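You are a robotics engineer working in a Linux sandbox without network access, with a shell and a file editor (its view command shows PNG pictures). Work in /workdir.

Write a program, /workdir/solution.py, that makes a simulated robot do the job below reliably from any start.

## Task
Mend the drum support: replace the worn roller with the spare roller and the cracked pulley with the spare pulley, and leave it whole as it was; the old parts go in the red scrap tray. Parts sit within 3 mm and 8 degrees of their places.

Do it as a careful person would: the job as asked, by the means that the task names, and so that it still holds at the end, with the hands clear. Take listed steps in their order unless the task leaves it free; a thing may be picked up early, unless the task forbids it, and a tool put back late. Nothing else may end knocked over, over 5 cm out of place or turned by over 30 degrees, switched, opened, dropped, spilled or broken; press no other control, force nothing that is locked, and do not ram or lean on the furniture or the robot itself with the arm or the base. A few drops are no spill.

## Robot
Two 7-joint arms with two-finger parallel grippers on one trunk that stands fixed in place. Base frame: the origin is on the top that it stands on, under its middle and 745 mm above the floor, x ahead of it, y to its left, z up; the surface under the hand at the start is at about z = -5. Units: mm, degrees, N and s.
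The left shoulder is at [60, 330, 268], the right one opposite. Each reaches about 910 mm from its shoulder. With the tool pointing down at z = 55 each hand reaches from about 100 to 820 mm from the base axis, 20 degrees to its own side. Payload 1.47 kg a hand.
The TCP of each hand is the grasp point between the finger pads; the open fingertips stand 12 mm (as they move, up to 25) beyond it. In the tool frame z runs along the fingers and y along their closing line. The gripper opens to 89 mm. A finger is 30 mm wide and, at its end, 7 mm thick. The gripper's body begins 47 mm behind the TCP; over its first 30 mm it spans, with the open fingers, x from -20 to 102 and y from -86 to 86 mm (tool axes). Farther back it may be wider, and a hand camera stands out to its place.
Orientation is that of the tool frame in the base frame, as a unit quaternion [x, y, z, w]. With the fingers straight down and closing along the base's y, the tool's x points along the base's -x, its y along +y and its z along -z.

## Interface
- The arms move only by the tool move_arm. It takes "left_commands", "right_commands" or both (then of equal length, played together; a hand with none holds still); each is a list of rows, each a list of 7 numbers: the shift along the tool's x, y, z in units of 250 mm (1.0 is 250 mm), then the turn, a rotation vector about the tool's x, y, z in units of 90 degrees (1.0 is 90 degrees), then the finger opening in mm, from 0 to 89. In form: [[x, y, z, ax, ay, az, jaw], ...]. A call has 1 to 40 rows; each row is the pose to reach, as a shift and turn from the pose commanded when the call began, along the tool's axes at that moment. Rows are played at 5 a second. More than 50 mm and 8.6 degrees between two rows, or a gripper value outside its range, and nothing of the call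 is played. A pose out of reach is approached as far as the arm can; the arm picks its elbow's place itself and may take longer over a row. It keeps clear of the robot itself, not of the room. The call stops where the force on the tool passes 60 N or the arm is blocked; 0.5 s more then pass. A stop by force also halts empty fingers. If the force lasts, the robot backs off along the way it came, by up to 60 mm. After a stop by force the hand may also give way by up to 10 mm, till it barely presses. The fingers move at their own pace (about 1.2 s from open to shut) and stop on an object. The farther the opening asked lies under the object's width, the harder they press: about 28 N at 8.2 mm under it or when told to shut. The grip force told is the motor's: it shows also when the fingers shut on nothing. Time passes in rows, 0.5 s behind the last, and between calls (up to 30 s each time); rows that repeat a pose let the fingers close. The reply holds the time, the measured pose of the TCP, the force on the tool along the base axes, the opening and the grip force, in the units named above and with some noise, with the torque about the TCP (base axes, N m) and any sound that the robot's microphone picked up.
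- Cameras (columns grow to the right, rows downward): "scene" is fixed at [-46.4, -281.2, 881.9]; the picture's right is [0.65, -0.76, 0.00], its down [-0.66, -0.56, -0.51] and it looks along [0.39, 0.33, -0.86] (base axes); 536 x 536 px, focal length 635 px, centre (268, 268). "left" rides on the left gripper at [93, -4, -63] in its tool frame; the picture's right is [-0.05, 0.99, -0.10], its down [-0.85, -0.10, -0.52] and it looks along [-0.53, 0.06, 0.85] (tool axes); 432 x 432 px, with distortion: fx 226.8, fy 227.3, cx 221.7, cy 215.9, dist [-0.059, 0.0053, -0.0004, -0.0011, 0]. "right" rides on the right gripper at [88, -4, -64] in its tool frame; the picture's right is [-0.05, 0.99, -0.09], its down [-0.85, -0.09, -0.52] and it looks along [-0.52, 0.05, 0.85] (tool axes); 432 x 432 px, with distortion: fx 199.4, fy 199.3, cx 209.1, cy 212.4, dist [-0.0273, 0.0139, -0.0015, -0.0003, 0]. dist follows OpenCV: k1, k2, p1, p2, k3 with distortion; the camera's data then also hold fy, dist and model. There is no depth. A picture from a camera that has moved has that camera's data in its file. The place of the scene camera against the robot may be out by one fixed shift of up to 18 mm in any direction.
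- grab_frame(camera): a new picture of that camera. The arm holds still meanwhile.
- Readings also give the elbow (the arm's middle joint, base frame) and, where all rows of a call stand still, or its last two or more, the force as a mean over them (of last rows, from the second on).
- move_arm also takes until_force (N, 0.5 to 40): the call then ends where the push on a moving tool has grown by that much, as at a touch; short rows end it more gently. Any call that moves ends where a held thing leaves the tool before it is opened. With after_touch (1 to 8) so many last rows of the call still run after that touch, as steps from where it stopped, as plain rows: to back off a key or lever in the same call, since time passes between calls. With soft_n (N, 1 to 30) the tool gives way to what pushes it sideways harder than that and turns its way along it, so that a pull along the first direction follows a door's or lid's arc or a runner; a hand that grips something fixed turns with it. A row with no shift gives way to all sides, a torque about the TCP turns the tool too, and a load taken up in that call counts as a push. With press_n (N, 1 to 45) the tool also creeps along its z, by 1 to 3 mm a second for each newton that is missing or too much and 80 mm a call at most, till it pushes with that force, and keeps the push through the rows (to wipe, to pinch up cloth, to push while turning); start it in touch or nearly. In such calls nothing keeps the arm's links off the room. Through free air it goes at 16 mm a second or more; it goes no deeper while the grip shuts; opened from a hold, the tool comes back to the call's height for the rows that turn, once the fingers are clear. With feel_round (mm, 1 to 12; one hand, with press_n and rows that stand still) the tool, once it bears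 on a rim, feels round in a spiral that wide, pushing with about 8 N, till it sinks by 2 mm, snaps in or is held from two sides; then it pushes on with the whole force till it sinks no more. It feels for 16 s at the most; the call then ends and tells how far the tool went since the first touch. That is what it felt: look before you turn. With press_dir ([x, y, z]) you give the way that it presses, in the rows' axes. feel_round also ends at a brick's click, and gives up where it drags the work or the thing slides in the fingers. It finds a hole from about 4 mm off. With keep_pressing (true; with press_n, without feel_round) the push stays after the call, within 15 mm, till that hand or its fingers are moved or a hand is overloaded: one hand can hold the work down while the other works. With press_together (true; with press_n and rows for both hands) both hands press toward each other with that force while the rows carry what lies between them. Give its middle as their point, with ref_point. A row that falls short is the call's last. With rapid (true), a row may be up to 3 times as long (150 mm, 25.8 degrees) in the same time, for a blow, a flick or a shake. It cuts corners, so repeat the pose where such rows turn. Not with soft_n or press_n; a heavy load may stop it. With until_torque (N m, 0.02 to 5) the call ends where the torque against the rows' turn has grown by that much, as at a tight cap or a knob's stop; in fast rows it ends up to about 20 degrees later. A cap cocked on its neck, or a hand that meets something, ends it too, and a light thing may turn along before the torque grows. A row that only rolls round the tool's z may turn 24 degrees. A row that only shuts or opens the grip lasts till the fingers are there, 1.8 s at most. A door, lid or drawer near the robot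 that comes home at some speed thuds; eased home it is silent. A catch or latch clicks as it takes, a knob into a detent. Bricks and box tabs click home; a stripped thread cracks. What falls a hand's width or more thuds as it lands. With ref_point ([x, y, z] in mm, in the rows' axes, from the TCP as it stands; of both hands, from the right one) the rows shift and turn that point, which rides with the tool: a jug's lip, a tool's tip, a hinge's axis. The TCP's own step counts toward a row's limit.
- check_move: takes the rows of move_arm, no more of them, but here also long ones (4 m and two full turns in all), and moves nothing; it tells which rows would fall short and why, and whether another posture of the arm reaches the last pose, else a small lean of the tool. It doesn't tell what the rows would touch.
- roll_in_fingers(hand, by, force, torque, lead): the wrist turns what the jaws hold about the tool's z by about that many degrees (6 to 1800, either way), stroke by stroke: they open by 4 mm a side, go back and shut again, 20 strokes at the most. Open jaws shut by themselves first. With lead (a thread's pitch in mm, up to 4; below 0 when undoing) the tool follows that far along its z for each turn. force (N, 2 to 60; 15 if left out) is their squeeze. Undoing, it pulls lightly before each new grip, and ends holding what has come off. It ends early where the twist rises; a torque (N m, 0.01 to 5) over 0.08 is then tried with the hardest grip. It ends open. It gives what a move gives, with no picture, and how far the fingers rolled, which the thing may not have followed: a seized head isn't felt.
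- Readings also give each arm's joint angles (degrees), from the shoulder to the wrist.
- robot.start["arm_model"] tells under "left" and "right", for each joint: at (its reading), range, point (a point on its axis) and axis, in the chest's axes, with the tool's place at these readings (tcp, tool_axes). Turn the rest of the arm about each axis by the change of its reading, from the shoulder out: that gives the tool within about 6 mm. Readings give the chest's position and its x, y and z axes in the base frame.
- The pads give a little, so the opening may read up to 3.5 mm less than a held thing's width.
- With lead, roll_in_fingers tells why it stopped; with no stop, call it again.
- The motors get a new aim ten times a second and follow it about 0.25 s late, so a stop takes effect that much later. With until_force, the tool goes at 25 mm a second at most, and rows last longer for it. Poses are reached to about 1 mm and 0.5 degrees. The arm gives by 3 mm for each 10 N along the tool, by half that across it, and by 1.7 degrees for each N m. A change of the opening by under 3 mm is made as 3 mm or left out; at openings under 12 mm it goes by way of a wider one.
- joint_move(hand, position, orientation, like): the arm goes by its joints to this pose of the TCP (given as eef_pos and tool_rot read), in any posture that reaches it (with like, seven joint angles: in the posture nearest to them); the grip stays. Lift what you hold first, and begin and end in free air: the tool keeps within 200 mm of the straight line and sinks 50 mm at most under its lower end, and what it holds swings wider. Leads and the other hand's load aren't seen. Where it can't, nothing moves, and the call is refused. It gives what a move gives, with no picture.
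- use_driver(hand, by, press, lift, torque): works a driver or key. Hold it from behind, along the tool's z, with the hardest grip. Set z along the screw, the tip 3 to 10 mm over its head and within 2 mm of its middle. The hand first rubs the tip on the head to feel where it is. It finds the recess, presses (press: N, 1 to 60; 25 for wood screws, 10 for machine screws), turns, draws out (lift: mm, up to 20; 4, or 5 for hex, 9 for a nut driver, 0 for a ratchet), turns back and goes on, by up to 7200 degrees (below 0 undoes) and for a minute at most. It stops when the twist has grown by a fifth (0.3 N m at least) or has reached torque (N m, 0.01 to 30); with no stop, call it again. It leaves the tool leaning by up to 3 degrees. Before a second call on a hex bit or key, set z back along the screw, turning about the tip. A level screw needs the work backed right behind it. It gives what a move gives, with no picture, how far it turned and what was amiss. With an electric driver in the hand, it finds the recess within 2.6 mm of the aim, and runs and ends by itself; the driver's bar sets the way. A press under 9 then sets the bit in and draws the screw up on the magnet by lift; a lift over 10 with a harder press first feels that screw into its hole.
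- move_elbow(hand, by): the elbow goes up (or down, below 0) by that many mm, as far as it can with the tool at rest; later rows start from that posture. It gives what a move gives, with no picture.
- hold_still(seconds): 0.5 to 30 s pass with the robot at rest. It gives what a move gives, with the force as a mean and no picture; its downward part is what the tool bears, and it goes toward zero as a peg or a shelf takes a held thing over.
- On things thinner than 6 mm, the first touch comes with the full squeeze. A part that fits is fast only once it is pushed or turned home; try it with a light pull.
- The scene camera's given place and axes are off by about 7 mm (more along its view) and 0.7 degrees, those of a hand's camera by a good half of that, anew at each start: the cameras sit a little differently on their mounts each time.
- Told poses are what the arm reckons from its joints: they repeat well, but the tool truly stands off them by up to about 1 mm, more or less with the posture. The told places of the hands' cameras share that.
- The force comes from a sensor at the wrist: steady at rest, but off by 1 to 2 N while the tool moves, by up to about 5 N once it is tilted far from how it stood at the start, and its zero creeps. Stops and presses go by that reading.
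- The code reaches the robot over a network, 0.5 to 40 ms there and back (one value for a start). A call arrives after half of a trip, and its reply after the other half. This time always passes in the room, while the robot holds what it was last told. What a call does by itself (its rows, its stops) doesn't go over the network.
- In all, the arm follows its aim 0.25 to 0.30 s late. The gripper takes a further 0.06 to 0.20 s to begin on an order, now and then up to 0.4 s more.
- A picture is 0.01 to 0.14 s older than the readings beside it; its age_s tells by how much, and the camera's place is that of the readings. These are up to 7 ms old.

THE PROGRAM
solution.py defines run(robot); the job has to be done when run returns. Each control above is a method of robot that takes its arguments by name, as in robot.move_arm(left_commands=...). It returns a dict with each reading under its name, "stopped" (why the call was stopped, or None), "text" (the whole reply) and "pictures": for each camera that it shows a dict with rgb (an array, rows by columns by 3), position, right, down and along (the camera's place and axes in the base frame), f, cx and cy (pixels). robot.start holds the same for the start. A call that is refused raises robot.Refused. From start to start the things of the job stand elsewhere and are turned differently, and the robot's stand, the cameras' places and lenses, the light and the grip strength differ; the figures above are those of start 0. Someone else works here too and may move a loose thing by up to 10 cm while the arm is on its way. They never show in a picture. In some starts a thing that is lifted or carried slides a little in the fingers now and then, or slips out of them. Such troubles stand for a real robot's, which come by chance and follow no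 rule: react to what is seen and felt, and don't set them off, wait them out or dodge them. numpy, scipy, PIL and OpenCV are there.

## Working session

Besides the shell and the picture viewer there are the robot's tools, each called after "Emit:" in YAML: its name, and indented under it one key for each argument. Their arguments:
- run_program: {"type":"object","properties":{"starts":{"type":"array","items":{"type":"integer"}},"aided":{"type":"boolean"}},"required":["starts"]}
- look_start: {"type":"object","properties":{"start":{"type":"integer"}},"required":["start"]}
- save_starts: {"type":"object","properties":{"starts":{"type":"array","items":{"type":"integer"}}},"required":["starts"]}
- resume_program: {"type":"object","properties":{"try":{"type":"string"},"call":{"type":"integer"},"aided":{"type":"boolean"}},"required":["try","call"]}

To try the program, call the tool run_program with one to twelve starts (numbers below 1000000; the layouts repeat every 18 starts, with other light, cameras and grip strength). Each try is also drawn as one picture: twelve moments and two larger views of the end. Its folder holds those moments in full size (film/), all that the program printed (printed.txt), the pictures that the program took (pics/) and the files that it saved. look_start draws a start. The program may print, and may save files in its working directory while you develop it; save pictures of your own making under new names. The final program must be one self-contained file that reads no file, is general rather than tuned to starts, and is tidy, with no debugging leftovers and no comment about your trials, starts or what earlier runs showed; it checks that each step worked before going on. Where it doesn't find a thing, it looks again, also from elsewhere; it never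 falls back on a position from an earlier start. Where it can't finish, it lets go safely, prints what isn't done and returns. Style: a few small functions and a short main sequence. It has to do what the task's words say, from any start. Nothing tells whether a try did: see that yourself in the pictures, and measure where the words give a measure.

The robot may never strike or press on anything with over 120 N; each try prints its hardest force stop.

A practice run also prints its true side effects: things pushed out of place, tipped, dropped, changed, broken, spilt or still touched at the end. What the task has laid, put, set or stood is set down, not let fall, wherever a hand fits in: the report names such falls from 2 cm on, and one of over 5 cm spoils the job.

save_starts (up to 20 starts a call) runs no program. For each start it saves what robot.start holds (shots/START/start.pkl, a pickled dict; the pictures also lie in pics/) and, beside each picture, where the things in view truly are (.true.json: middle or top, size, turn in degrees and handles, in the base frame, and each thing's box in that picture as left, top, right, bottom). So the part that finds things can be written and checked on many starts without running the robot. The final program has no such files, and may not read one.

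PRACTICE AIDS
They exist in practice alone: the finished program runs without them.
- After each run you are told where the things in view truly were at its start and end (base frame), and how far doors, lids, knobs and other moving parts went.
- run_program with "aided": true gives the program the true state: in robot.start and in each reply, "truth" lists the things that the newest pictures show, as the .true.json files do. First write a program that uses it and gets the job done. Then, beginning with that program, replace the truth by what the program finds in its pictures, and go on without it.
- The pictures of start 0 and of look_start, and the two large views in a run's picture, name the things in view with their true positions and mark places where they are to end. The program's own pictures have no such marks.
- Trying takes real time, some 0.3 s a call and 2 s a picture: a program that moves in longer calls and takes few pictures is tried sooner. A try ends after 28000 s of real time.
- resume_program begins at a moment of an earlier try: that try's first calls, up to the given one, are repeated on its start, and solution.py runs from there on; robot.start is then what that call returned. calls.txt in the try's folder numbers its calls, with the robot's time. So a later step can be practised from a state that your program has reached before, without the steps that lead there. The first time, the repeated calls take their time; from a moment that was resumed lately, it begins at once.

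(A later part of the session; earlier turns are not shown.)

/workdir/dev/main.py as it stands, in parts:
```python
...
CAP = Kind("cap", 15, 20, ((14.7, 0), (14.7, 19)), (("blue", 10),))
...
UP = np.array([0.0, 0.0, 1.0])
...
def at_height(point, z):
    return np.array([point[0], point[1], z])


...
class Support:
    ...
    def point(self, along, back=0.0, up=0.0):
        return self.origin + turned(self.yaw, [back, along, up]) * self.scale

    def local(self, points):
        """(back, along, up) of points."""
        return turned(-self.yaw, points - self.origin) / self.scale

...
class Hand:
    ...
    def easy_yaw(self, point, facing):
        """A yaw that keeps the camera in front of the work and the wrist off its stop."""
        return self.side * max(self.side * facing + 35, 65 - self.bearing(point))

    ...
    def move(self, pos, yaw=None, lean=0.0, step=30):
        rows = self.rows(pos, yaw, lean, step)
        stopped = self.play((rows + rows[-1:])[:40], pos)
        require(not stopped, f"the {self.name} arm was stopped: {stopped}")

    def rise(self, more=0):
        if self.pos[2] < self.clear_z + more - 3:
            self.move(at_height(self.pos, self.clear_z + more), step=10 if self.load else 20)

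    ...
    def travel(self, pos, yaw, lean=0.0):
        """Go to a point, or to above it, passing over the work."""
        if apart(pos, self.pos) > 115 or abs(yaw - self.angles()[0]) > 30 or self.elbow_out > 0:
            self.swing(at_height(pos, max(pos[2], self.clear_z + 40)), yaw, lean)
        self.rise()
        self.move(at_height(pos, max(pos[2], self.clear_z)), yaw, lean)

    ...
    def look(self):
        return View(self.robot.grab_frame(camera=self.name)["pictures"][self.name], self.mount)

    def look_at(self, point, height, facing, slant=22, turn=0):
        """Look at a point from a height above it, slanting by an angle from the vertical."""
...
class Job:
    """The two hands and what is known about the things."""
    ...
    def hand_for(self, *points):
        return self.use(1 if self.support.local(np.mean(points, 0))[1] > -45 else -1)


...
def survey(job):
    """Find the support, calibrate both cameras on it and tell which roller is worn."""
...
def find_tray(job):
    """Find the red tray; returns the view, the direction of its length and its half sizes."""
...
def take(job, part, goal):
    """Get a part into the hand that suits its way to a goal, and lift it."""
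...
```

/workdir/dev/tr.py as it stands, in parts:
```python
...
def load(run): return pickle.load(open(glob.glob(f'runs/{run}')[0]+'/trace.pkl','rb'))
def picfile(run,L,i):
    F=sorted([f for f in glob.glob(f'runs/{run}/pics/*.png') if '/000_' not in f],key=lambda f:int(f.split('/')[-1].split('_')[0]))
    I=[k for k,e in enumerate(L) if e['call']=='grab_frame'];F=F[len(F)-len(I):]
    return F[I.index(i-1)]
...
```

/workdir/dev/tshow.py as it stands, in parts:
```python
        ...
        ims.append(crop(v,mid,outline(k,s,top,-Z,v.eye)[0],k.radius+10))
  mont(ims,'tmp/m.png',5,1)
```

Emit:
run_program:
  starts: [15,21,27,29,30,32,34,35,25,40]
  aided: true

```text
start 15: the program ran to its end; ended at 484 s after 363 calls; force stops 0; side effects: none; picture: runs/017_start15/film.png
truly, at the start (base frame, mm): spare roller middle [347.0, -329.0, 16.0], turned -160.0 degrees; support roller middle [319.0, -60.0, 36.0], turned -89.0 degrees; spare pulley middle [295.0, -385.0, 11.0], turned -97.0 degrees; thrust collar middle [319.0, -60.0, 52.0], turned -89.0 degrees; retaining cap middle [315.0, 128.0, 67.0], turned -89.0 degrees; retaining cap middle [319.0, -60.0, 67.0], turned -89.0 degrees; retaining cap middle [317.0, 34.0, 56.0], turned -89.0 degrees; worn roller middle [315.0, 128.0, 36.0], turned -89.0 degrees; cracked pulley middle [317.0, 34.0, 36.0], turned -89.0 degrees; scrap top [340.0, 307.0, 9.0], turned 91.0 degrees; drum support middle [323.0, 34.0, 38.0], turned -89.0 degrees; leaflet middle [614.0, -2.0, 129.0], turned -89.0 degrees; roller kit board middle [322.0, 42.0, 7.0], turned -88.0 degrees; red scrap tray middle [340.0, 307.0, 21.0], turned 91.0 degrees
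truly, at the end (base frame, mm): spare roller middle [307.0, 128.0, 36.0], turned -96.0 degrees; support roller middle [318.0, -60.0, 36.0], turned -87.0 degrees; spare pulley middle [313.0, 34.0, 36.0], turned -48.0 degrees; thrust collar middle [318.0, -60.0, 52.0], turned -87.0 degrees; retaining cap middle [307.0, 128.0, 67.0], turned -89.0 degrees; retaining cap middle [318.0, -60.0, 67.0], turned -87.0 degrees; retaining cap middle [313.0, 34.0, 56.0], turned -89.0 degrees; worn roller middle [339.0, 346.0, 20.0], turned 11.0 degrees; cracked pulley middle [342.0, 271.0, 20.0], turned -59.0 degrees; scrap top [340.0, 307.0, 9.0], turned 91.0 degrees; red scrap tray middle [340.0, 307.0, 21.0], turned 91.0 degrees; drum support middle [318.0, 34.0, 38.0], turned -87.0 degrees; roller kit board middle [322.0, 42.0, 7.0], turned -88.0 degrees; leaflet middle [614.0, -2.0, 129.0], turned -89.0 degrees
Setback in the step 'scrap the cracked pulley': it slipped out of the fingers.
The drum support is mended.

start 21: the program ran to its end; ended at 514 s after 370 calls; force stops 0; side effects: none; picture: runs/017_start21/film.png
truly, at the start (base frame, mm): spare roller middle [365.0, -223.0, 15.0], turned -104.0 degrees; support roller middle [288.0, -25.0, 36.0], turned -92.0 degrees; spare pulley middle [281.0, -325.0, 15.0], turned -62.0 degrees; thrust collar middle [288.0, -25.0, 51.0], turned -92.0 degrees; retaining cap middle [293.0, 164.0, 66.0], turned -92.0 degrees; retaining cap middle [288.0, -25.0, 66.0], turned -92.0 degrees; retaining cap middle [291.0, 69.0, 56.0], turned -92.0 degrees; worn roller middle [293.0, 164.0, 36.0], turned -92.0 degrees; cracked pulley middle [291.0, 69.0, 36.0], turned -92.0 degrees; scrap top [298.0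, 347.0, 9.0], turned 93.0 degrees; red scrap tray middle [298.0, 347.0, 19.0], turned 93.0 degrees; leaflet middle [588.0, 18.0, 129.0], turned -89.0 degrees; drum support middle [296.0, 69.0, 38.0], turned -92.0 degrees; roller kit board middle [295.0, 69.0, 6.0], turned -92.0 degrees; hose seal box middle [586.0, -488.0, 29.0], turned -113.0 degrees
truly, at the end (base frame, mm): spare roller middle [293.0, 164.0, 36.0], turned 24.0 degrees; support roller middle [288.0, -25.0, 36.0], turned -92.0 degrees; spare pulley middle [290.0, 69.0, 36.0], turned 85.0 degrees; thrust collar middle [288.0, -25.0, 51.0], turned -92.0 degrees; retaining cap middle [293.0, 164.0, 66.0], turned -94.0 degrees; retaining cap middle [288.0, -25.0, 66.0], turned -92.0 degrees; retaining cap middle [291.0, 69.0, 56.0], turned -94.0 degrees; worn roller middle [295.0, 387.0, 19.0], turned 13.0 degrees; cracked pulley middle [299.0, 307.0, 19.0], turned 14.0 degrees; scrap top [298.0, 347.0, 9.0], turned 93.0 degrees; red scrap tray middle [298.0, 347.0, 19.0], turned 93.0 degrees; drum support middle [296.0, 69.0, 38.0], turned -92.0 degrees; roller kit board middle [295.0, 69.0, 6.0], turned -92.0 degrees; leaflet middle [588.0, 18.0, 129.0], turned -89.0 degrees; hose seal box middle [586.0, -488.0, 29.0], turned -113.0 degrees
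Setback in the step 'take the collar off': it slipped out of the fingers.
The drum support is mended.

start 27: the program ran to its end; ended at 471 s after 337 calls; force stops 0; side effects: none; picture: runs/017_start27/film.png
truly, at the start (base frame, mm): spare roller middle [443.0, -208.0, 19.0], turned 69.0 degrees; support roller middle [391.0, -83.0, 39.0], turned -81.0 degrees; spare pulley middle [513.0, -316.0, 19.0], turned -148.0 degrees; thrust collar middle [362.0, 104.0, 55.0], turned -81.0 degrees; thrust collar middle [391.0, -83.0, 55.0], turned -81.0 degrees; retaining cap middle [362.0, 104.0, 70.0], turned -81.0 degrees; retaining cap middle [391.0, -83.0, 70.0], turned -81.0 degrees; retaining cap middle [376.0, 11.0, 60.0], turned -81.0 degrees; worn roller middle [362.0, 104.0, 39.0], turned -81.0 degrees; cracked pulley middle [376.0, 11.0, 39.0], turned -81.0 degrees; scrap top [331.0, 298.0, 12.0], turned 175.0 degrees; leaflet middle [659.0, 189.0, 132.0], turned -81.0 degrees; drum support middle [382.0, 12.0, 41.0], turned -81.0 degrees; red scrap tray middle [331.0, 298.0, 23.0], turned 175.0 degrees; roller kit board middle [380.0, 11.0, 10.0], turned -81.0 degrees
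truly, at the end (base frame, mm): spare roller middle [362.0, 104.0, 39.0], turned -166.0 degrees; support roller middle [391.0, -83.0, 39.0], turned -81.0 degrees; spare pulley middle [377.0, 11.0, 39.0], turned -35.0 degrees; thrust collar middle [362.0, 104.0, 55.0], turned -81.0 degrees; thrust collar middle [391.0, -83.0, 55.0], turned -81.0 degrees; retaining cap middle [362.0, 104.0, 70.0], turned -82.0 degrees; retaining cap middle [391.0, -83.0, 70.0], turned -81.0 degrees; retaining cap middle [376.0, 11.0, 60.0], turned -81.0 degrees; worn roller middle [368.0, 295.0, 22.0], turned 2.0 degrees; cracked pulley middle [295.0, 301.0, 22.0], turned 5.0 degrees; scrap top [331.0, 298.0, 12.0], turned 175.0 degrees; red scrap tray middle [331.0, 298.0, 23.0], turned 175.0 degrees; leaflet middle [659.0, 189.0, 132.0], turned -81.0 degrees; drum support middle [382.0, 12.0, 41.0], turned -81.0 degrees; roller kit board middle [380.0, 11.0, 10.0], turned -81.0 degrees; hose seal box middle [779.0, -469.0, 33.0], turned -62.0 degrees
The drum support is mended.

start 29: the program ran to its end; ended at 468 s after 341 calls; force stops 0; side effects: none; picture: runs/017_start29/film.png
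truly, at the start (base frame, mm): spare roller middle [335.0, -210.0, 10.0], turned 112.0 degrees; support roller middle [299.0, -81.0, 30.0], turned -88.0 degrees; spare pulley middle [322.0, -379.0, 10.0], turned 32.0 degrees; thrust collar middle [299.0, -81.0, 46.0], turned -88.0 degrees; retaining cap middle [293.0, 104.0, 60.0], turned -88.0 degrees; retaining cap middle [299.0, -81.0, 60.0], turned -88.0 degrees; retaining cap middle [296.0, 11.0, 50.0], turned -88.0 degrees; worn roller middle [293.0, 104.0, 30.0], turned -88.0 degrees; cracked pulley middle [296.0, 11.0, 30.0], turned -88.0 degrees; scrap top [309.0, 280.0, 4.0], turned 92.0 degrees; leaflet middle [581.0, -23.0, 124.0], turned -91.0 degrees; drum support middle [301.0, 11.0, 32.0], turned -88.0 degrees; roller kit board middle [299.0, 11.0, 1.0], turned -88.0 degrees; red scrap tray middle [309.0, 280.0, 16.0], turned 92.0 degrees
truly, at the end (base frame, mm): spare roller middle [292.0, 104.0, 30.0], turned 120.0 degrees; support roller middle [299.0, -81.0, 30.0], turned -88.0 degrees; spare pulley middle [295.0, 11.0, 30.0], turned -180.0 degrees; thrust collar middle [299.0, -81.0, 46.0], turned -88.0 degrees; retaining cap middle [293.0, 104.0, 60.0], turned -90.0 degrees; retaining cap middle [299.0, -81.0, 60.0], turned -88.0 degrees; retaining cap middle [296.0, 11.0, 50.0], turned -88.0 degrees; worn roller middle [308.0, 321.0, 14.0], turned 11.0 degrees; cracked pulley middle [312.0, 242.0, 14.0], turned -79.0 degrees; scrap top [309.0, 280.0, 4.0], turned 92.0 degrees; red scrap tray middle [309.0, 280.0, 16.0], turned 92.0 degrees; drum support middle [301.0, 11.0, 32.0], turned -88.0 degrees; leaflet middle [581.0, -23.0, 124.0], turned -91.0 degrees; roller kit board middle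 [299.0, 11.0, 1.0], turned -88.0 degrees
The drum support is mended.

start 30: the program ran to its end; ended at 642 s after 453 calls; force stops 0; side effects: none; picture: runs/017_start30/film.png
truly, at the start (base frame, mm): spare roller middle [288.0, -221.0, 19.0], turned -68.0 degrees; support roller middle [337.0, -80.0, 40.0], turned -92.0 degrees; spare pulley middle [321.0, -319.0, 19.0], turned 92.0 degrees; thrust collar middle [342.0, 109.0, 55.0], turned -92.0 degrees; thrust collar middle [337.0, -80.0, 55.0], turned -92.0 degrees; retaining cap middle [342.0, 109.0, 70.0], turned -92.0 degrees; retaining cap middle [337.0, -80.0, 70.0], turned -92.0 degrees; retaining cap middle [340.0, 14.0, 60.0], turned -92.0 degrees; worn roller middle [342.0, 109.0, 40.0], turned -92.0 degrees; cracked pulley middle [340.0, 14.0, 40.0], turned -92.0 degrees; scrap top [365.0, 304.0, 12.0], turned -11.0 degrees; drum support middle [345.0, 14.0, 42.0], turned -92.0 degrees; leaflet middle [617.0, 83.0, 133.0], turned -90.0 degrees; roller kit board middle [332.0, 15.0, 10.0], turned -92.0 degrees; red scrap tray middle [365.0, 304.0, 23.0], turned -11.0 degrees
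truly, at the end (base frame, mm): spare roller middle [342.0, 109.0, 40.0], turned 70.0 degrees; support roller middle [337.0, -80.0, 40.0], turned -91.0 degrees; spare pulley middle [340.0, 14.0, 40.0], turned 179.0 degrees; thrust collar middle [337.0, -80.0, 55.0], turned -91.0 degrees; retaining cap middle [342.0, 109.0, 70.0], turned -93.0 degrees; retaining cap middle [337.0, -80.0, 70.0], turned -91.0 degrees; retaining cap middle [257.0, -93.0, 18.0], turned -108.0 degrees; worn roller middle [325.0, 311.0, 23.0], turned -1.0 degrees; cracked pulley middle [403.0, 296.0, 23.0], turned -1.0 degrees; scrap top [365.0, 304.0, 12.0], turned -11.0 degrees; red scrap tray middle [365.0, 304.0, 23.0], turned -11.0 degrees; leaflet middle [617.0, 83.0, 133.0], turned -90.0 degrees; drum support middle [345.0, 14.0, 42.0], turned -91.0 degrees; roller kit board middle [332.0, 15.0, 10.0], turned -92.0 degrees; hose seal box middle [616.0, -577.0, 34.0], turned -147.0 degrees
Setback in the step 'fit the spare pulley': it was not between the fingers.
Setback in the step 'put the pulley's cap back': it slipped out of the fingers.
Setback in the step 'put the pulley's cap back': it did not go down the shaft.
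Setback in the step 'put the pulley's cap back': something is in the way where it was to be set down.
Setback in the step 'put the pulley's cap back': something is in the way where it was to be set down.
Setback in the step 'put the pulley's cap back': something is in the way where it was to be set down.
Setback in the step 'put the pulley's cap back': something is in the way where it was to be set down.
Setback in the step 'set down what is held': something is in the way where it was to be set down.
Setback in the step 'set down what is held': something is in the way where it was to be set down.
Setback in the step 'set down what is held': something is in the way where it was to be set down.
Setback in the step 'set down what is held': something is in the way where it was to be set down.
Setback in the step 'set down what is held': something is in the way where it was to be set down.
Setback in the step 'set down what is held': something is in the way where it was to be set down.
Not done: put the pulley's cap back; check that both old parts lie in the tray.

start 32: the program ran to its end; ended at 485 s after 345 calls; force stops 0; side effects: none; picture: runs/017_start32/film.png
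truly, at the start (base frame, mm): spare roller middle [406.0, -284.0, 11.0], turned 106.0 degrees; support roller middle [345.0, -76.0, 33.0], turned -93.0 degrees; spare pulley middle [313.0, -218.0, 11.0], turned 100.0 degrees; thrust collar middle [354.0, 123.0, 49.0], turned -93.0 degrees; thrust collar middle [345.0, -76.0, 49.0], turned -93.0 degrees; retaining cap middle [354.0, 123.0, 65.0], turned -93.0 degrees; retaining cap middle [345.0, -76.0, 65.0], turned -93.0 degrees; retaining cap middle [350.0, 23.0, 54.0], turned -93.0 degrees; worn roller middle [354.0, 123.0, 33.0], turned -93.0 degrees; cracked pulley middle [350.0, 23.0, 33.0], turned -93.0 degrees; scrap top [394.0, 290.0, 4.0], turned -90.0 degrees; drum support middle [356.0, 23.0, 34.0], turned -93.0 degrees; roller kit board middle [354.0, 23.0, 1.0], turned -93.0 degrees; red scrap tray middle [394.0, 290.0, 16.0], turned -90.0 degrees; leaflet middle [642.0, -40.0, 123.0], turned -91.0 degrees
truly, at the end (base frame, mm): spare roller middle [352.0, 124.0, 33.0], turned 170.0 degrees; support roller middle [345.0, -75.0, 33.0], turned -92.0 degrees; spare pulley middle [348.0, 25.0, 33.0], turned 164.0 degrees; retaining cap middle [352.0, 124.0, 65.0], turned -94.0 degrees; retaining cap middle [345.0, -75.0, 65.0], turned -92.0 degrees; retaining cap middle [348.0, 25.0, 54.0], turned -94.0 degrees; worn roller middle [393.0, 326.0, 15.0], turned 10.0 degrees; cracked pulley middle [395.0, 254.0, 15.0], turned 10.0 degrees; scrap top [394.0, 290.0, 4.0], turned -90.0 degrees; red scrap tray middle [394.0, 290.0, 16.0], turned -90.0 degrees; drum support middle [354.0, 25.0, 34.0], turned -92.0 degrees; leaflet middle [642.0, -40.0, 123.0], turned -91.0 degrees; roller kit board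 middle [354.0, 23.0, 1.0], turned -93.0 degrees; hose seal box middle [672.0, -529.0, 27.0], turned -130.0 degrees
The drum support is mended.

start 34: the program ran to its end; ended at 503 s after 367 calls; force stops 0; side effects: none; picture: runs/017_start34/film.png
truly, at the start (base frame, mm): spare roller middle [518.0, -230.0, 13.0], turned -42.0 degrees; support roller middle [381.0, -83.0, 34.0], turned -79.0 degrees; spare pulley middle [421.0, -384.0, 13.0], turned 92.0 degrees; thrust collar middle [345.0, 107.0, 50.0], turned -79.0 degrees; thrust collar middle [381.0, -83.0, 50.0], turned -79.0 degrees; retaining cap middle [345.0, 107.0, 66.0], turned -79.0 degrees; retaining cap middle [381.0, -83.0, 66.0], turned -79.0 degrees; retaining cap middle [363.0, 12.0, 55.0], turned -79.0 degrees; worn roller middle [345.0, 107.0, 34.0], turned -79.0 degrees; cracked pulley middle [363.0, 12.0, 34.0], turned -79.0 degrees; scrap top [375.0, 287.0, 6.0], turned 99.0 degrees; drum support middle [369.0, 13.0, 36.0], turned -79.0 degrees; red scrap tray middle [375.0, 287.0, 16.0], turned 99.0 degrees; roller kit board middle [389.0, 17.0, 4.0], turned -80.0 degrees; leaflet middle [679.0, 108.0, 126.0], turned -78.0 degrees
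truly, at the end (base frame, mm): spare roller middle [345.0, 107.0, 34.0], turned 106.0 degrees; support roller middle [381.0, -84.0, 34.0], turned -79.0 degrees; spare pulley middle [363.0, 12.0, 34.0], turned -114.0 degrees; retaining cap middle [345.0, 107.0, 66.0], turned -80.0 degrees; retaining cap middle [381.0, -84.0, 66.0], turned -79.0 degrees; retaining cap middle [363.0, 12.0, 55.0], turned -80.0 degrees; worn roller middle [367.0, 327.0, 17.0], turned 16.0 degrees; cracked pulley middle [382.0, 248.0, 17.0], turned -70.0 degrees; scrap top [375.0, 287.0, 6.0], turned 99.0 degrees; red scrap tray middle [375.0, 287.0, 16.0], turned 99.0 degrees; drum support middle [369.0, 13.0, 36.0], turned -79.0 degrees; roller kit board middle [389.0, 17.0, 4.0], turned -80.0 degrees; leaflet middle [679.0, 108.0, 126.0], turned -78.0 degrees
Setback in the step 'fit the spare roller': it was not between the fingers.
The drum support is mended.

start 35: the program ran to its end; ended at 478 s after 341 calls; force stops 0; side effects: none; picture: runs/017_start35/film.png
truly, at the start (base frame, mm): spare roller middle [447.0, -233.0, 16.0], turned 100.0 degrees; support roller middle [373.0, -91.0, 37.0], turned -80.0 degrees; spare pulley middle [366.0, -368.0, 16.0], turned 160.0 degrees; thrust collar middle [338.0, 99.0, 53.0], turned -80.0 degrees; thrust collar middle [373.0, -91.0, 53.0], turned -80.0 degrees; retaining cap middle [338.0, 99.0, 69.0], turned -80.0 degrees; retaining cap middle [373.0, -91.0, 69.0], turned -80.0 degrees; retaining cap middle [355.0, 4.0, 58.0], turned -80.0 degrees; worn roller middle [338.0, 99.0, 37.0], turned -80.0 degrees; cracked pulley middle [355.0, 4.0, 37.0], turned -80.0 degrees; scrap top [328.0,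 315.0, 9.0], turned 98.0 degrees; drum support middle [361.0, 5.0, 39.0], turned -80.0 degrees; roller kit board middle [346.0, 16.0, 7.0], turned -85.0 degrees; leaflet middle [649.0, 29.0, 129.0], turned -84.0 degrees; red scrap tray middle [328.0, 315.0, 20.0], turned 98.0 degrees
truly, at the end (base frame, mm): spare roller middle [338.0, 99.0, 37.0], turned -129.0 degrees; support roller middle [373.0, -91.0, 37.0], turned -80.0 degrees; spare pulley middle [356.0, 5.0, 37.0], turned -139.0 degrees; thrust collar middle [338.0, 99.0, 53.0], turned -78.0 degrees; retaining cap middle [338.0, 99.0, 69.0], turned -80.0 degrees; retaining cap middle [373.0, -91.0, 69.0], turned -80.0 degrees; retaining cap middle [355.0, 4.0, 58.0], turned -80.0 degrees; worn roller middle [323.0, 355.0, 20.0], turned 17.0 degrees; cracked pulley middle [334.0, 278.0, 20.0], turned 18.0 degrees; scrap top [328.0, 315.0, 9.0], turned 98.0 degrees; red scrap tray middle [328.0, 315.0, 20.0], turned 98.0 degrees; drum support middle [361.0, 5.0, 39.0], turned -80.0 degrees; roller kit board middle [346.0, 16.0, 7.0], turned -85.0 degrees; hose seal box middle [731.0, -466.0, 33.0], turned -21.0 degrees; leaflet middle [649.0, 29.0, 129.0], turned -84.0 degrees
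The drum support is mended.

start 25: the program ran to its end; ended at 509 s after 351 calls; force stops 0; side effects: none; picture: runs/017_start25/film.png
truly, at the start (base frame, mm): spare roller middle [247.0, -223.0, 14.0], turned -124.0 degrees; support roller middle [308.0, -15.0, 34.0], turned -102.0 degrees; spare pulley middle [191.0, -266.0, 14.0], turned 115.0 degrees; thrust collar middle [345.0, 167.0, 50.0], turned -102.0 degrees; retaining cap middle [345.0, 167.0, 64.0], turned -102.0 degrees; retaining cap middle [308.0, -15.0, 64.0], turned -102.0 degrees; retaining cap middle [326.0, 76.0, 54.0], turned -102.0 degrees; worn roller middle [345.0, 167.0, 34.0], turned -102.0 degrees; cracked pulley middle [326.0, 76.0, 34.0], turned -102.0 degrees; scrap top [413.0, 334.0, 8.0], turned 68.0 degrees; drum support middle [332.0, 75.0, 36.0], turned -102.0 degrees; roller kit board middle [321.0, 85.0, 5.0], turned -105.0 degrees; leaflet middle [595.0, -12.0, 128.0], turned -110.0 degrees; red scrap tray middle [413.0, 334.0, 19.0], turned 68.0 degrees
truly, at the end (base frame, mm): spare roller middle [345.0, 167.0, 34.0], turned 9.0 degrees; support roller middle [308.0, -15.0, 34.0], turned -102.0 degrees; spare pulley middle [326.0, 76.0, 34.0], turned -111.0 degrees; thrust collar middle [308.0, -15.0, 50.0], turned -102.0 degrees; retaining cap middle [346.0, 167.0, 64.0], turned -102.0 degrees; retaining cap middle [308.0, -15.0, 64.0], turned -102.0 degrees; retaining cap middle [327.0, 76.0, 54.0], turned -103.0 degrees; worn roller middle [400.0, 302.0, 18.0], turned -24.0 degrees; cracked pulley middle [428.0, 369.0, 18.0], turned -13.0 degrees; scrap top [413.0, 334.0, 8.0], turned 68.0 degrees; red scrap tray middle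 [413.0, 334.0, 19.0], turned 68.0 degrees; drum support middle [332.0, 75.0, 36.0], turned -102.0 degrees; roller kit board middle [321.0, 85.0, 5.0], turned -105.0 degrees; leaflet middle [595.0, -12.0, 128.0], turned -110.0 degrees; hose seal box middle [497.0, -553.0, 24.0], turned -52.0 degrees
The drum support is mended.

start 40: the program ran to its end; ended at 504 s after 356 calls; force stops 0; side effects: none; picture: runs/017_start40/film.png
truly, at the start (base frame, mm): spare roller middle [363.0, -332.0, 11.0], turned -74.0 degrees; support roller middle [295.0, -157.0, 32.0], turned -95.0 degrees; spare pulley middle [248.0, -409.0, 11.0], turned -23.0 degrees; thrust collar middle [295.0, -157.0, 47.0], turned -95.0 degrees; retaining cap middle [310.0, 29.0, 62.0], turned -95.0 degrees; retaining cap middle [295.0, -157.0, 62.0], turned -95.0 degrees; retaining cap middle [303.0, -64.0, 52.0], turned -95.0 degrees; worn roller middle [310.0, 29.0, 32.0], turned -95.0 degrees; cracked pulley middle [303.0, -64.0, 32.0], turned -95.0 degrees; scrap top [358.0, 212.0, 5.0], turned 82.0 degrees; leaflet middle [586.0, -135.0, 125.0], turned -91.0 degrees; drum support middle [308.0, -64.0, 34.0], turned -95.0 degrees; roller kit board middle [307.0, -64.0, 2.0], turned -95.0 degrees; red scrap tray middle [358.0, 212.0, 15.0], turned 82.0 degrees
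truly, at the end (base frame, mm): spare roller middle [311.0, 28.0, 32.0], turned 42.0 degrees; support roller middle [296.0, -157.0, 32.0], turned -95.0 degrees; spare pulley middle [303.0, -64.0, 32.0], turned 70.0 degrees; retaining cap middle [310.0, 29.0, 62.0], turned -96.0 degrees; retaining cap middle [296.0, -157.0, 62.0], turned -95.0 degrees; retaining cap middle [303.0, -64.0, 52.0], turned 64.0 degrees; worn roller middle [362.0, 252.0, 15.0], turned 2.0 degrees; cracked pulley middle [354.0, 170.0, 15.0], turned -89.0 degrees; scrap top [358.0, 212.0, 5.0], turned 82.0 degrees; red scrap tray middle [358.0, 212.0, 15.0], turned 82.0 degrees; drum support middle [309.0, -64.0, 34.0], turned -95.0 degrees; leaflet middle [586.0, -135.0, 125.0], turned -91.0 degrees; roller kit board middle [307.0, -64.0, 2.0], turned -95.0 degrees; hose seal box middle [610.0, -624.0, 26.0], turned -74.0 degrees
Setback in the step 'take the pulley's cap off': it slipped out of the fingers.
The drum support is mended.
```

```bash
cd /workdir && python3 dev/tr.py 017 | cut -c1-150; cat > dev/tsup.py <<'E'
import sys; sys.path[:0]=['dev']
from tr import *
for run in sorted(r[5:] for p in sys.argv[1:] for r in glob.glob(f'runs/{p}*')):
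  L=load(run);last=None
  for i,e in enumerate(L):
    for t in e['r'].get('truth',[]):
        if t['name']=='drum support' and e['call']=='grab_frame':
            c=np.r_[t['centre'],t['yaw']]
            if last is not None and abs(c-last).max()>1.1: print(run,i+1,e['where'][-40:],last,c);last=c
            if last is None:last=c
E
python3 dev/tsup.py 017
```

```text
017_start15 cpu19 elb 370/-309 j6 23/23 j7 139/143 feel[] slide[318, 349] heard pop pop snap snap14 side 9@218
    203 scrap>set_down>travel>swing ['stopped (left hand): the held thing left the tool; the commanded pose is now the measured ']
017_start21 cpu19 elb 384/-334 j6 23/22 j7 148/144 feel[] slide[289, 326, 356] heard pop pop snap14 snap14 side 2@355
    103 park>set_down>feel_to ['stopped in row 21 (left hand): the held thing left the tool; the commanded pose is now the']
017_start25 cpu18 elb 380/-329 j6 22/38 j7 134/139 feel[154, 269] slide[303, 337] heard pop pop snap26 snap14 side 12@154
017_start27 cpu17 elb 339/-335 j6 25/27 j7 143/137 feel[152] slide[292, 323] heard pop pop snap14 snap14 side 2@69
017_start29 cpu18 elb 374/-370 j6 22/21 j7 142/139 feel[] slide[293, 327] heard pop pop snap14 snap26 side 2@292
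017_start30 cpu21 elb 359/-343 j6 24/24 j7 158/142 feel[155, 373] slide[314] heard pop pop snap26 side 4@371
    327 mount>take>rise>move ['stopped in row 10 (left hand): the held thing left the tool; the commanded pose is now the']
017_start32 cpu18 elb 375/-331 j6 21/22 j7 132/140 feel[264] slide[300, 331] heard pop pop snap14 snap14 side 3@239
017_start34 cpu20 elb 350/-358 j6 23/24 j7 136/137 feel[] slide[321, 353] heard pop pop snap26 snap38 side 4@352
017_start35 cpu17 elb 350/-335 j6 24/22 j7 144/137 feel[155] slide[295, 327] heard pop pop snap26 snap26 side 4@70
017_start40 cpu18 elb 347/-477 j6 22/22 j7 136/144 feel[] slide[150, 252, 313, 342] heard pop pop thud snap38 snap38 side 3@311
    178 park>set_down>travel>swing ['stopped (left hand): the held thing left the tool; the commanded pose is now the measured ']
017_start15 225 _run_code>scrap>set_down>look [323.  34.  38. -89.] [318.  34.  38. -87.]
017_start32 269 _run_code>mount>look_at>look [356.  23.  34. -93.] [354.  25.  34. -92.]
```

```bash
cd /workdir && python3 dev/tr.py 017_start30 326 376 | grep -v "travel>\|search>look_at"; python3 dev/tr.py 017_start15 203 226 | grep -v "travel>"; cat > dev/pics.py <<'E'
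import sys; sys.path[:0]=['dev']
from tr import *
from PIL import Image
# pics.py RUN NAME i j k / RUN NAME i j ...
ims=[]
for grp in ' '.join(sys.argv[1:]).split(' / '):
    run,name,*calls=grp.split();L=load(run)
    for i in map(int,calls):
        while L[i-1]['call']!='grab_frame':i+=1
        print(run,i,[(t['centre'],t.get('tilt')) for t in L[i-1]['r'].get('truth',[]) if name.replace('_',' ') in t['name']])
        ims.append(Image.open(picfile(run,L,i)).convert('RGB'))
n=min(4,len(ims));W=Image.new('RGB',(432*n,432*-(-len(ims)//n)))
for k,im in enumerate(ims):W.paste(im,(432*(k%n),432*(k//n)))
W.save('tmp/m.png')
E
python3 dev/pics.py 017_start30 retaining_cap 328 356 360 / 017_start15 cracked 204 212 216 / 017_start40 retaining_cap 179 184
```

```text
326 pick_up>grip>look l [339.   15.    8.8] -1.33 
327 rise>move l [249.5 -25.1 120.5] F [ 0.7 -0.5 -0.6] g 17.2  ['stopped in row 10 (left hand): the held thing left the tool;']
333 rest>swing l [392.8 305.7 239.7] F [ 0.3 -0.7 -0.5] g 88.8  
336 find>look_at>look r [339.   15.    8.8] -1.33 
337 rise>move r [275.1 -67.5 159.8] F [ 1.  -0.4  0.2] g 88.4  
338 rest>swing r [ 379.7 -278.5  240.1] F [ 0.7 -0.8  0.4] g 88.4  
342 rest>swing l [392.6 305.6 239.9] F [ 0.5 -0.3 -0.5] g 88.8  
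345 find>look_at>look r [339.   15.    8.8] -1.33 
346 rise>move r [279.6 -69.1 160.1] F [ 0.8 -0.3  0.5] g 88.4  
352 find>look_at>look r [339.   15.    8.8] -1.33 
353 rise>move r [272.8 -73.  160.3] F [ 0.5 -0.5  0.3] g 88.4  
354 rest>swing r [ 379.6 -278.1  240. ] F [ 0.6 -0.5  0.4] g 88.4  
355 pick_up>choose_grasp>reaches l [339.   15.    8.8] -1.33 ['every row is in reach']
358 take>pick_up>look l [339.   15.    8.8] -1.33 
359 pick_up>move l [244.9 -46.  119.8] F [ 0.4 -0.6 -0.8] g 40.0  
360 grip>feel_to l [243.9 -46.3  34.7] F [ 0.2 -0.3 -0.3] g 40.0 {'until_force': 5} 
361 grip>set_jaw l [243.9 -46.4  34.9] F [ 0.1 -0.7  0.3] g 28.1  
362 pick_up>grip>look l [339.   15.    8.8] -1.33 
363 rise>move l [244.  -46.4 119.8] F [ 0.8 -0.6 -0.6] g 28.1  
364 rise>move l [244.5 -45.6 159.6] F [ 0.5 -0.4 -0.7] g 28.1  
367 locate_support>look_at>look l [339.   15.    8.8] -1.33 
369 line_up>feel_to l [343.8  18.8  92.1] F [ 0.2 -0.7 -0.2] g 28.1 {'until_force': 4} 
370 thread>line_up>look l [339.7  14.6   8.8] -1.51 
371 line_up>move l [351.2  21.1  89.6] F [-1.5  3.2 17.8] g 28.1  
372 thread>feel_to l [349.7  20.7  89.5] F [ 0.4 -0.5 -0.6] g 28.1 {'until_force': 4} 
373 thread>press l [355.3  28.   83.1] F [ 0.5 -0.2 -0.1] g 28.1 {'press_n': 8, 'feel_round': 5} ['the left tool went since the first touch: [6.4, 7.2, -5.7]', 'stopped in row 2 (left hand): it sank and bears again, or is']
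374 rise>move l [355.8  28.2 119.8] F [ 0.1 -0.7 -0.7] g 28.1  
376 park>look_at>look l [339.5  14.6   8.8] -1.51 
206 search>look_at>look l [316.6  34.1   5.5] 0.92 
209 search>look_at>look l [316.6  34.1   5.5] 0.92 
211 find>look_at>look l [316.6  34.1   5.5] 0.92 
212 pick_up>choose_grasp>reaches l [316.6  34.1   5.5] 0.92 ['every row is in reach']
215 take>pick_up>look l [316.6  34.1   5.5] 0.92 
216 pick_up>move l [336.7  61.3 116.1] F [0.6 0.4 0.6] g 60.8  
217 grip>feel_to l [337.1  61.7  44.4] F [ 0.2 -0.1  0.2] g 60.8 {'until_force': 5} 
218 grip>set_jaw l [341.2  62.5  46.4] F [8.4 4.3 0.7] g 50.8  
219 pick_up>grip>look l [316.6  34.1   5.5] 0.92 
220 rise>move l [337.3  61.4 114.8] F [ 0.   0.2 -0.2] g 46.5  
221 rise>move l [337.1  61.  156.2] F [0.2 0.1 0. ] g 46.5  
224 set_down>feel_to l [343.  271.4  46. ] F [0.6 0.1 1. ] g 46.5 {'until_force': 4} 
225 scrap>set_down>look l [316.6  34.1   5.5] 0.92 
226 release>set_jaw l [342.9 271.4  45.9] F [0.4 0.3 0.5] g 56.1  
017_start30 329 [([342.0, 109.0, 70.0], 0), ([337.0, -80.0, 70.0], 0), ([242.0, -47.0, 23.0], 90)]
017_start30 358 [([342.0, 109.0, 70.0], 0), ([337.0, -80.0, 70.0], 0), ([242.0, -47.0, 23.0], 90)]
017_start30 362 [([342.0, 109.0, 70.0], 0), ([337.0, -80.0, 70.0], 0), ([243.0, -47.0, 23.0], 87)]
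017_start15 206 [([337.0, 62.0, 29.0], 0)]
017_start15 215 [([337.0, 62.0, 29.0], 0)]
017_start15 219 [([339.0, 63.0, 30.0], 2)]
017_start40 180 [([223.0, 12.0, 10.0], 0), ([296.0, -157.0, 62.0], 0), ([171.0, -164.0, 10.0], 0)]
017_start40 184 [([223.0, 12.0, 10.0], 0), ([296.0, -157.0, 62.0], 0), ([171.0, -164.0, 10.0], 0)]
```

View /workdir/tmp/m.png

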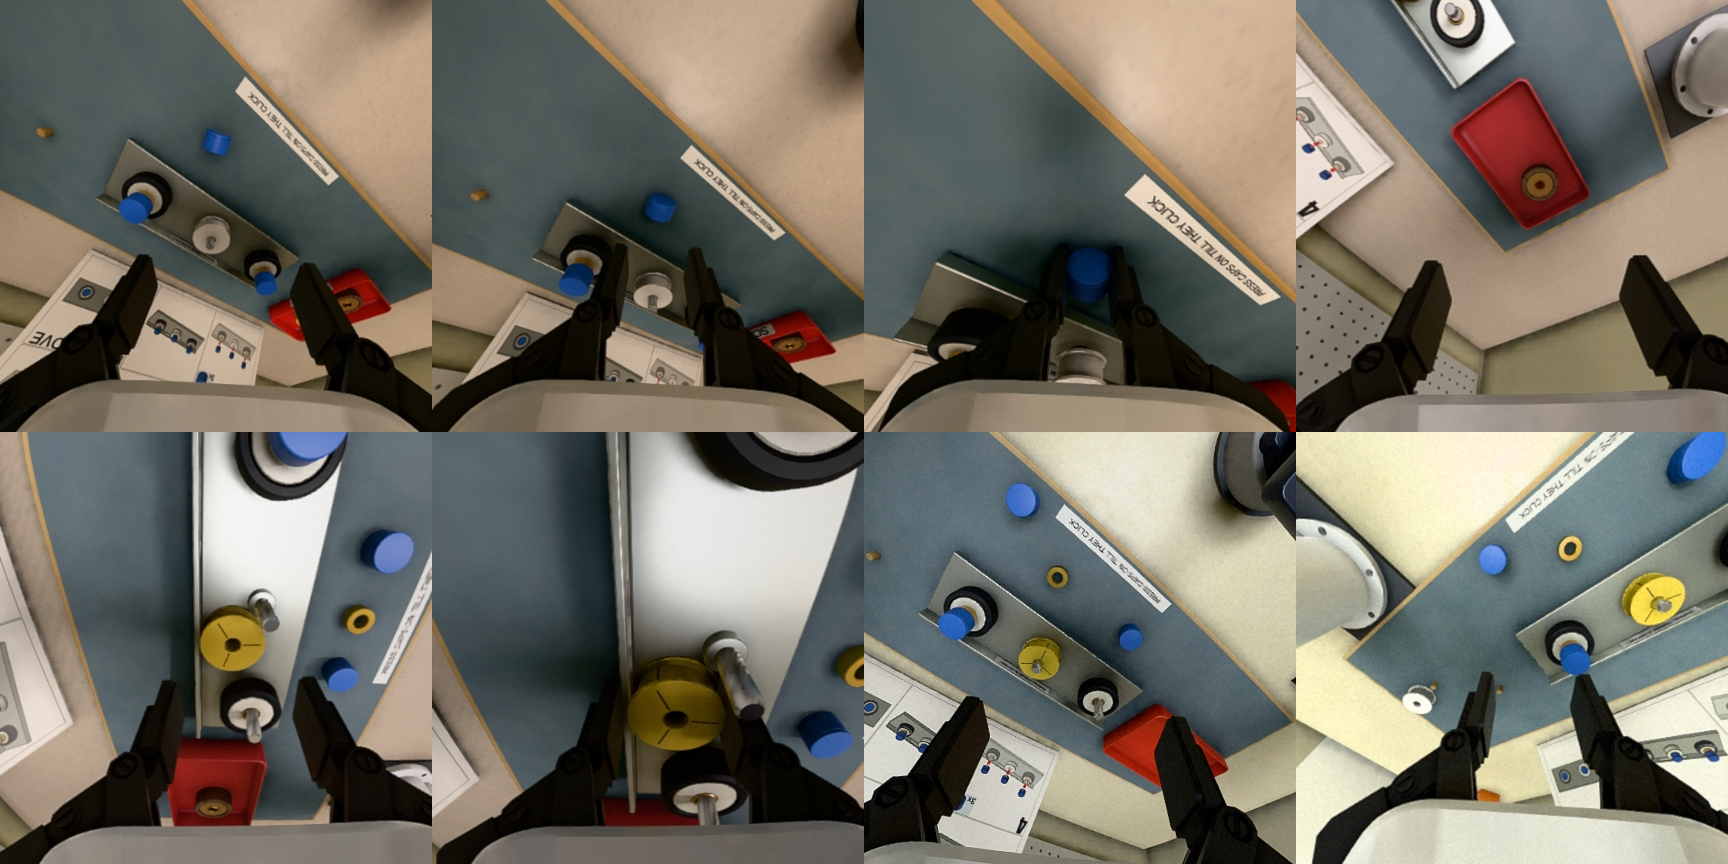

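```bash
cd /workdir
cat > dev/x_drop.py <<'E'


def run(robot):
    job = Job(robot); survey(job); S = job.support
    worn, collar, cap = S.stacks[job.worn_seat]; cracked, cap2 = S.stacks[0]
    rng = np.random.default_rng(int(S.origin[0] * 10)); find_tray(job)
    names = ['retaining cap', 'thrust collar', 'worn roller', 'retaining cap', 'cracked pulley', 'spare roller', 'spare pulley']
    def truth(name):
        r = robot.grab_frame(camera='scene')
        return [t for t in r['truth'] if t['name'] == name]
    for part, name in zip([cap, collar, worn, cap2, cracked] + job.spares, names):
        try:
            for h in job.hands.values(): h.rise()
            if part in (cap2, cracked): globals()['locate_support'] = lambda *a: None
            hand = take(job, part, S.point(0))
            before = [t['centre'] for t in truth(name) if t['centre'][2] < 80]
            lean = -62 if part.kind is CAP or rng.random() < .4 else 0
            p = at_height(S.point(hand.side * rng.uniform(-60, 150) - 100 * (part in job.spares and lean < 0), rng.uniform(-90, -70) if lean else rng.uniform(-70, 20)), hand.clear_z + 10)
            yaw = S.yaw + hand.side * 50
            hand.travel(p + UP * 40, yaw)
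            hand.move(p - UP * (lean < 0) * 15 + [0, 60 * (lean == 0), 0], yaw, lean)
            hand.load = None; hand.load_lean = 0.; hand.jaw = hand.gap + 15
            hand.move(hand.pos - [0, 140 * (lean == 0) + 1, 0], step=25)
            hand.move(at_height(hand.pos, hand.clear_z + 40), yaw)
            near = at_height(p, S.origin[2] + 20)
            job.hand_for(near).look_at(near, 320, S.yaw)
            r = robot.grab_frame(camera=job.hand_for(near).name)
            T = [t for t in r['truth'] + truth(name) if t['name'] == name and all(np.linalg.norm(np.subtract(t['centre'], b)) > 5 for b in before)]
            if not T: print(name, 'lost'); continue
            c = np.array(T[0]['centre']); print(name, lean, S.local(c).round(), T[0].get('tilt'))
            part.centre = c
            if c[0] > 140 and c[2] > -20 and S.local(c)[0] < 110:
                h = job.hand_for(c); h.look_at(c, 200, S.yaw, 14)
                h.travel(c + UP * 70, h.easy_yaw(c, S.yaw) + h.side * 40); h.look()
        except Setback as e: print(name, e)
E
cat dev/main.py dev/x_drop.py dev/trace.py > solution.py
```

```text
(no output)
```

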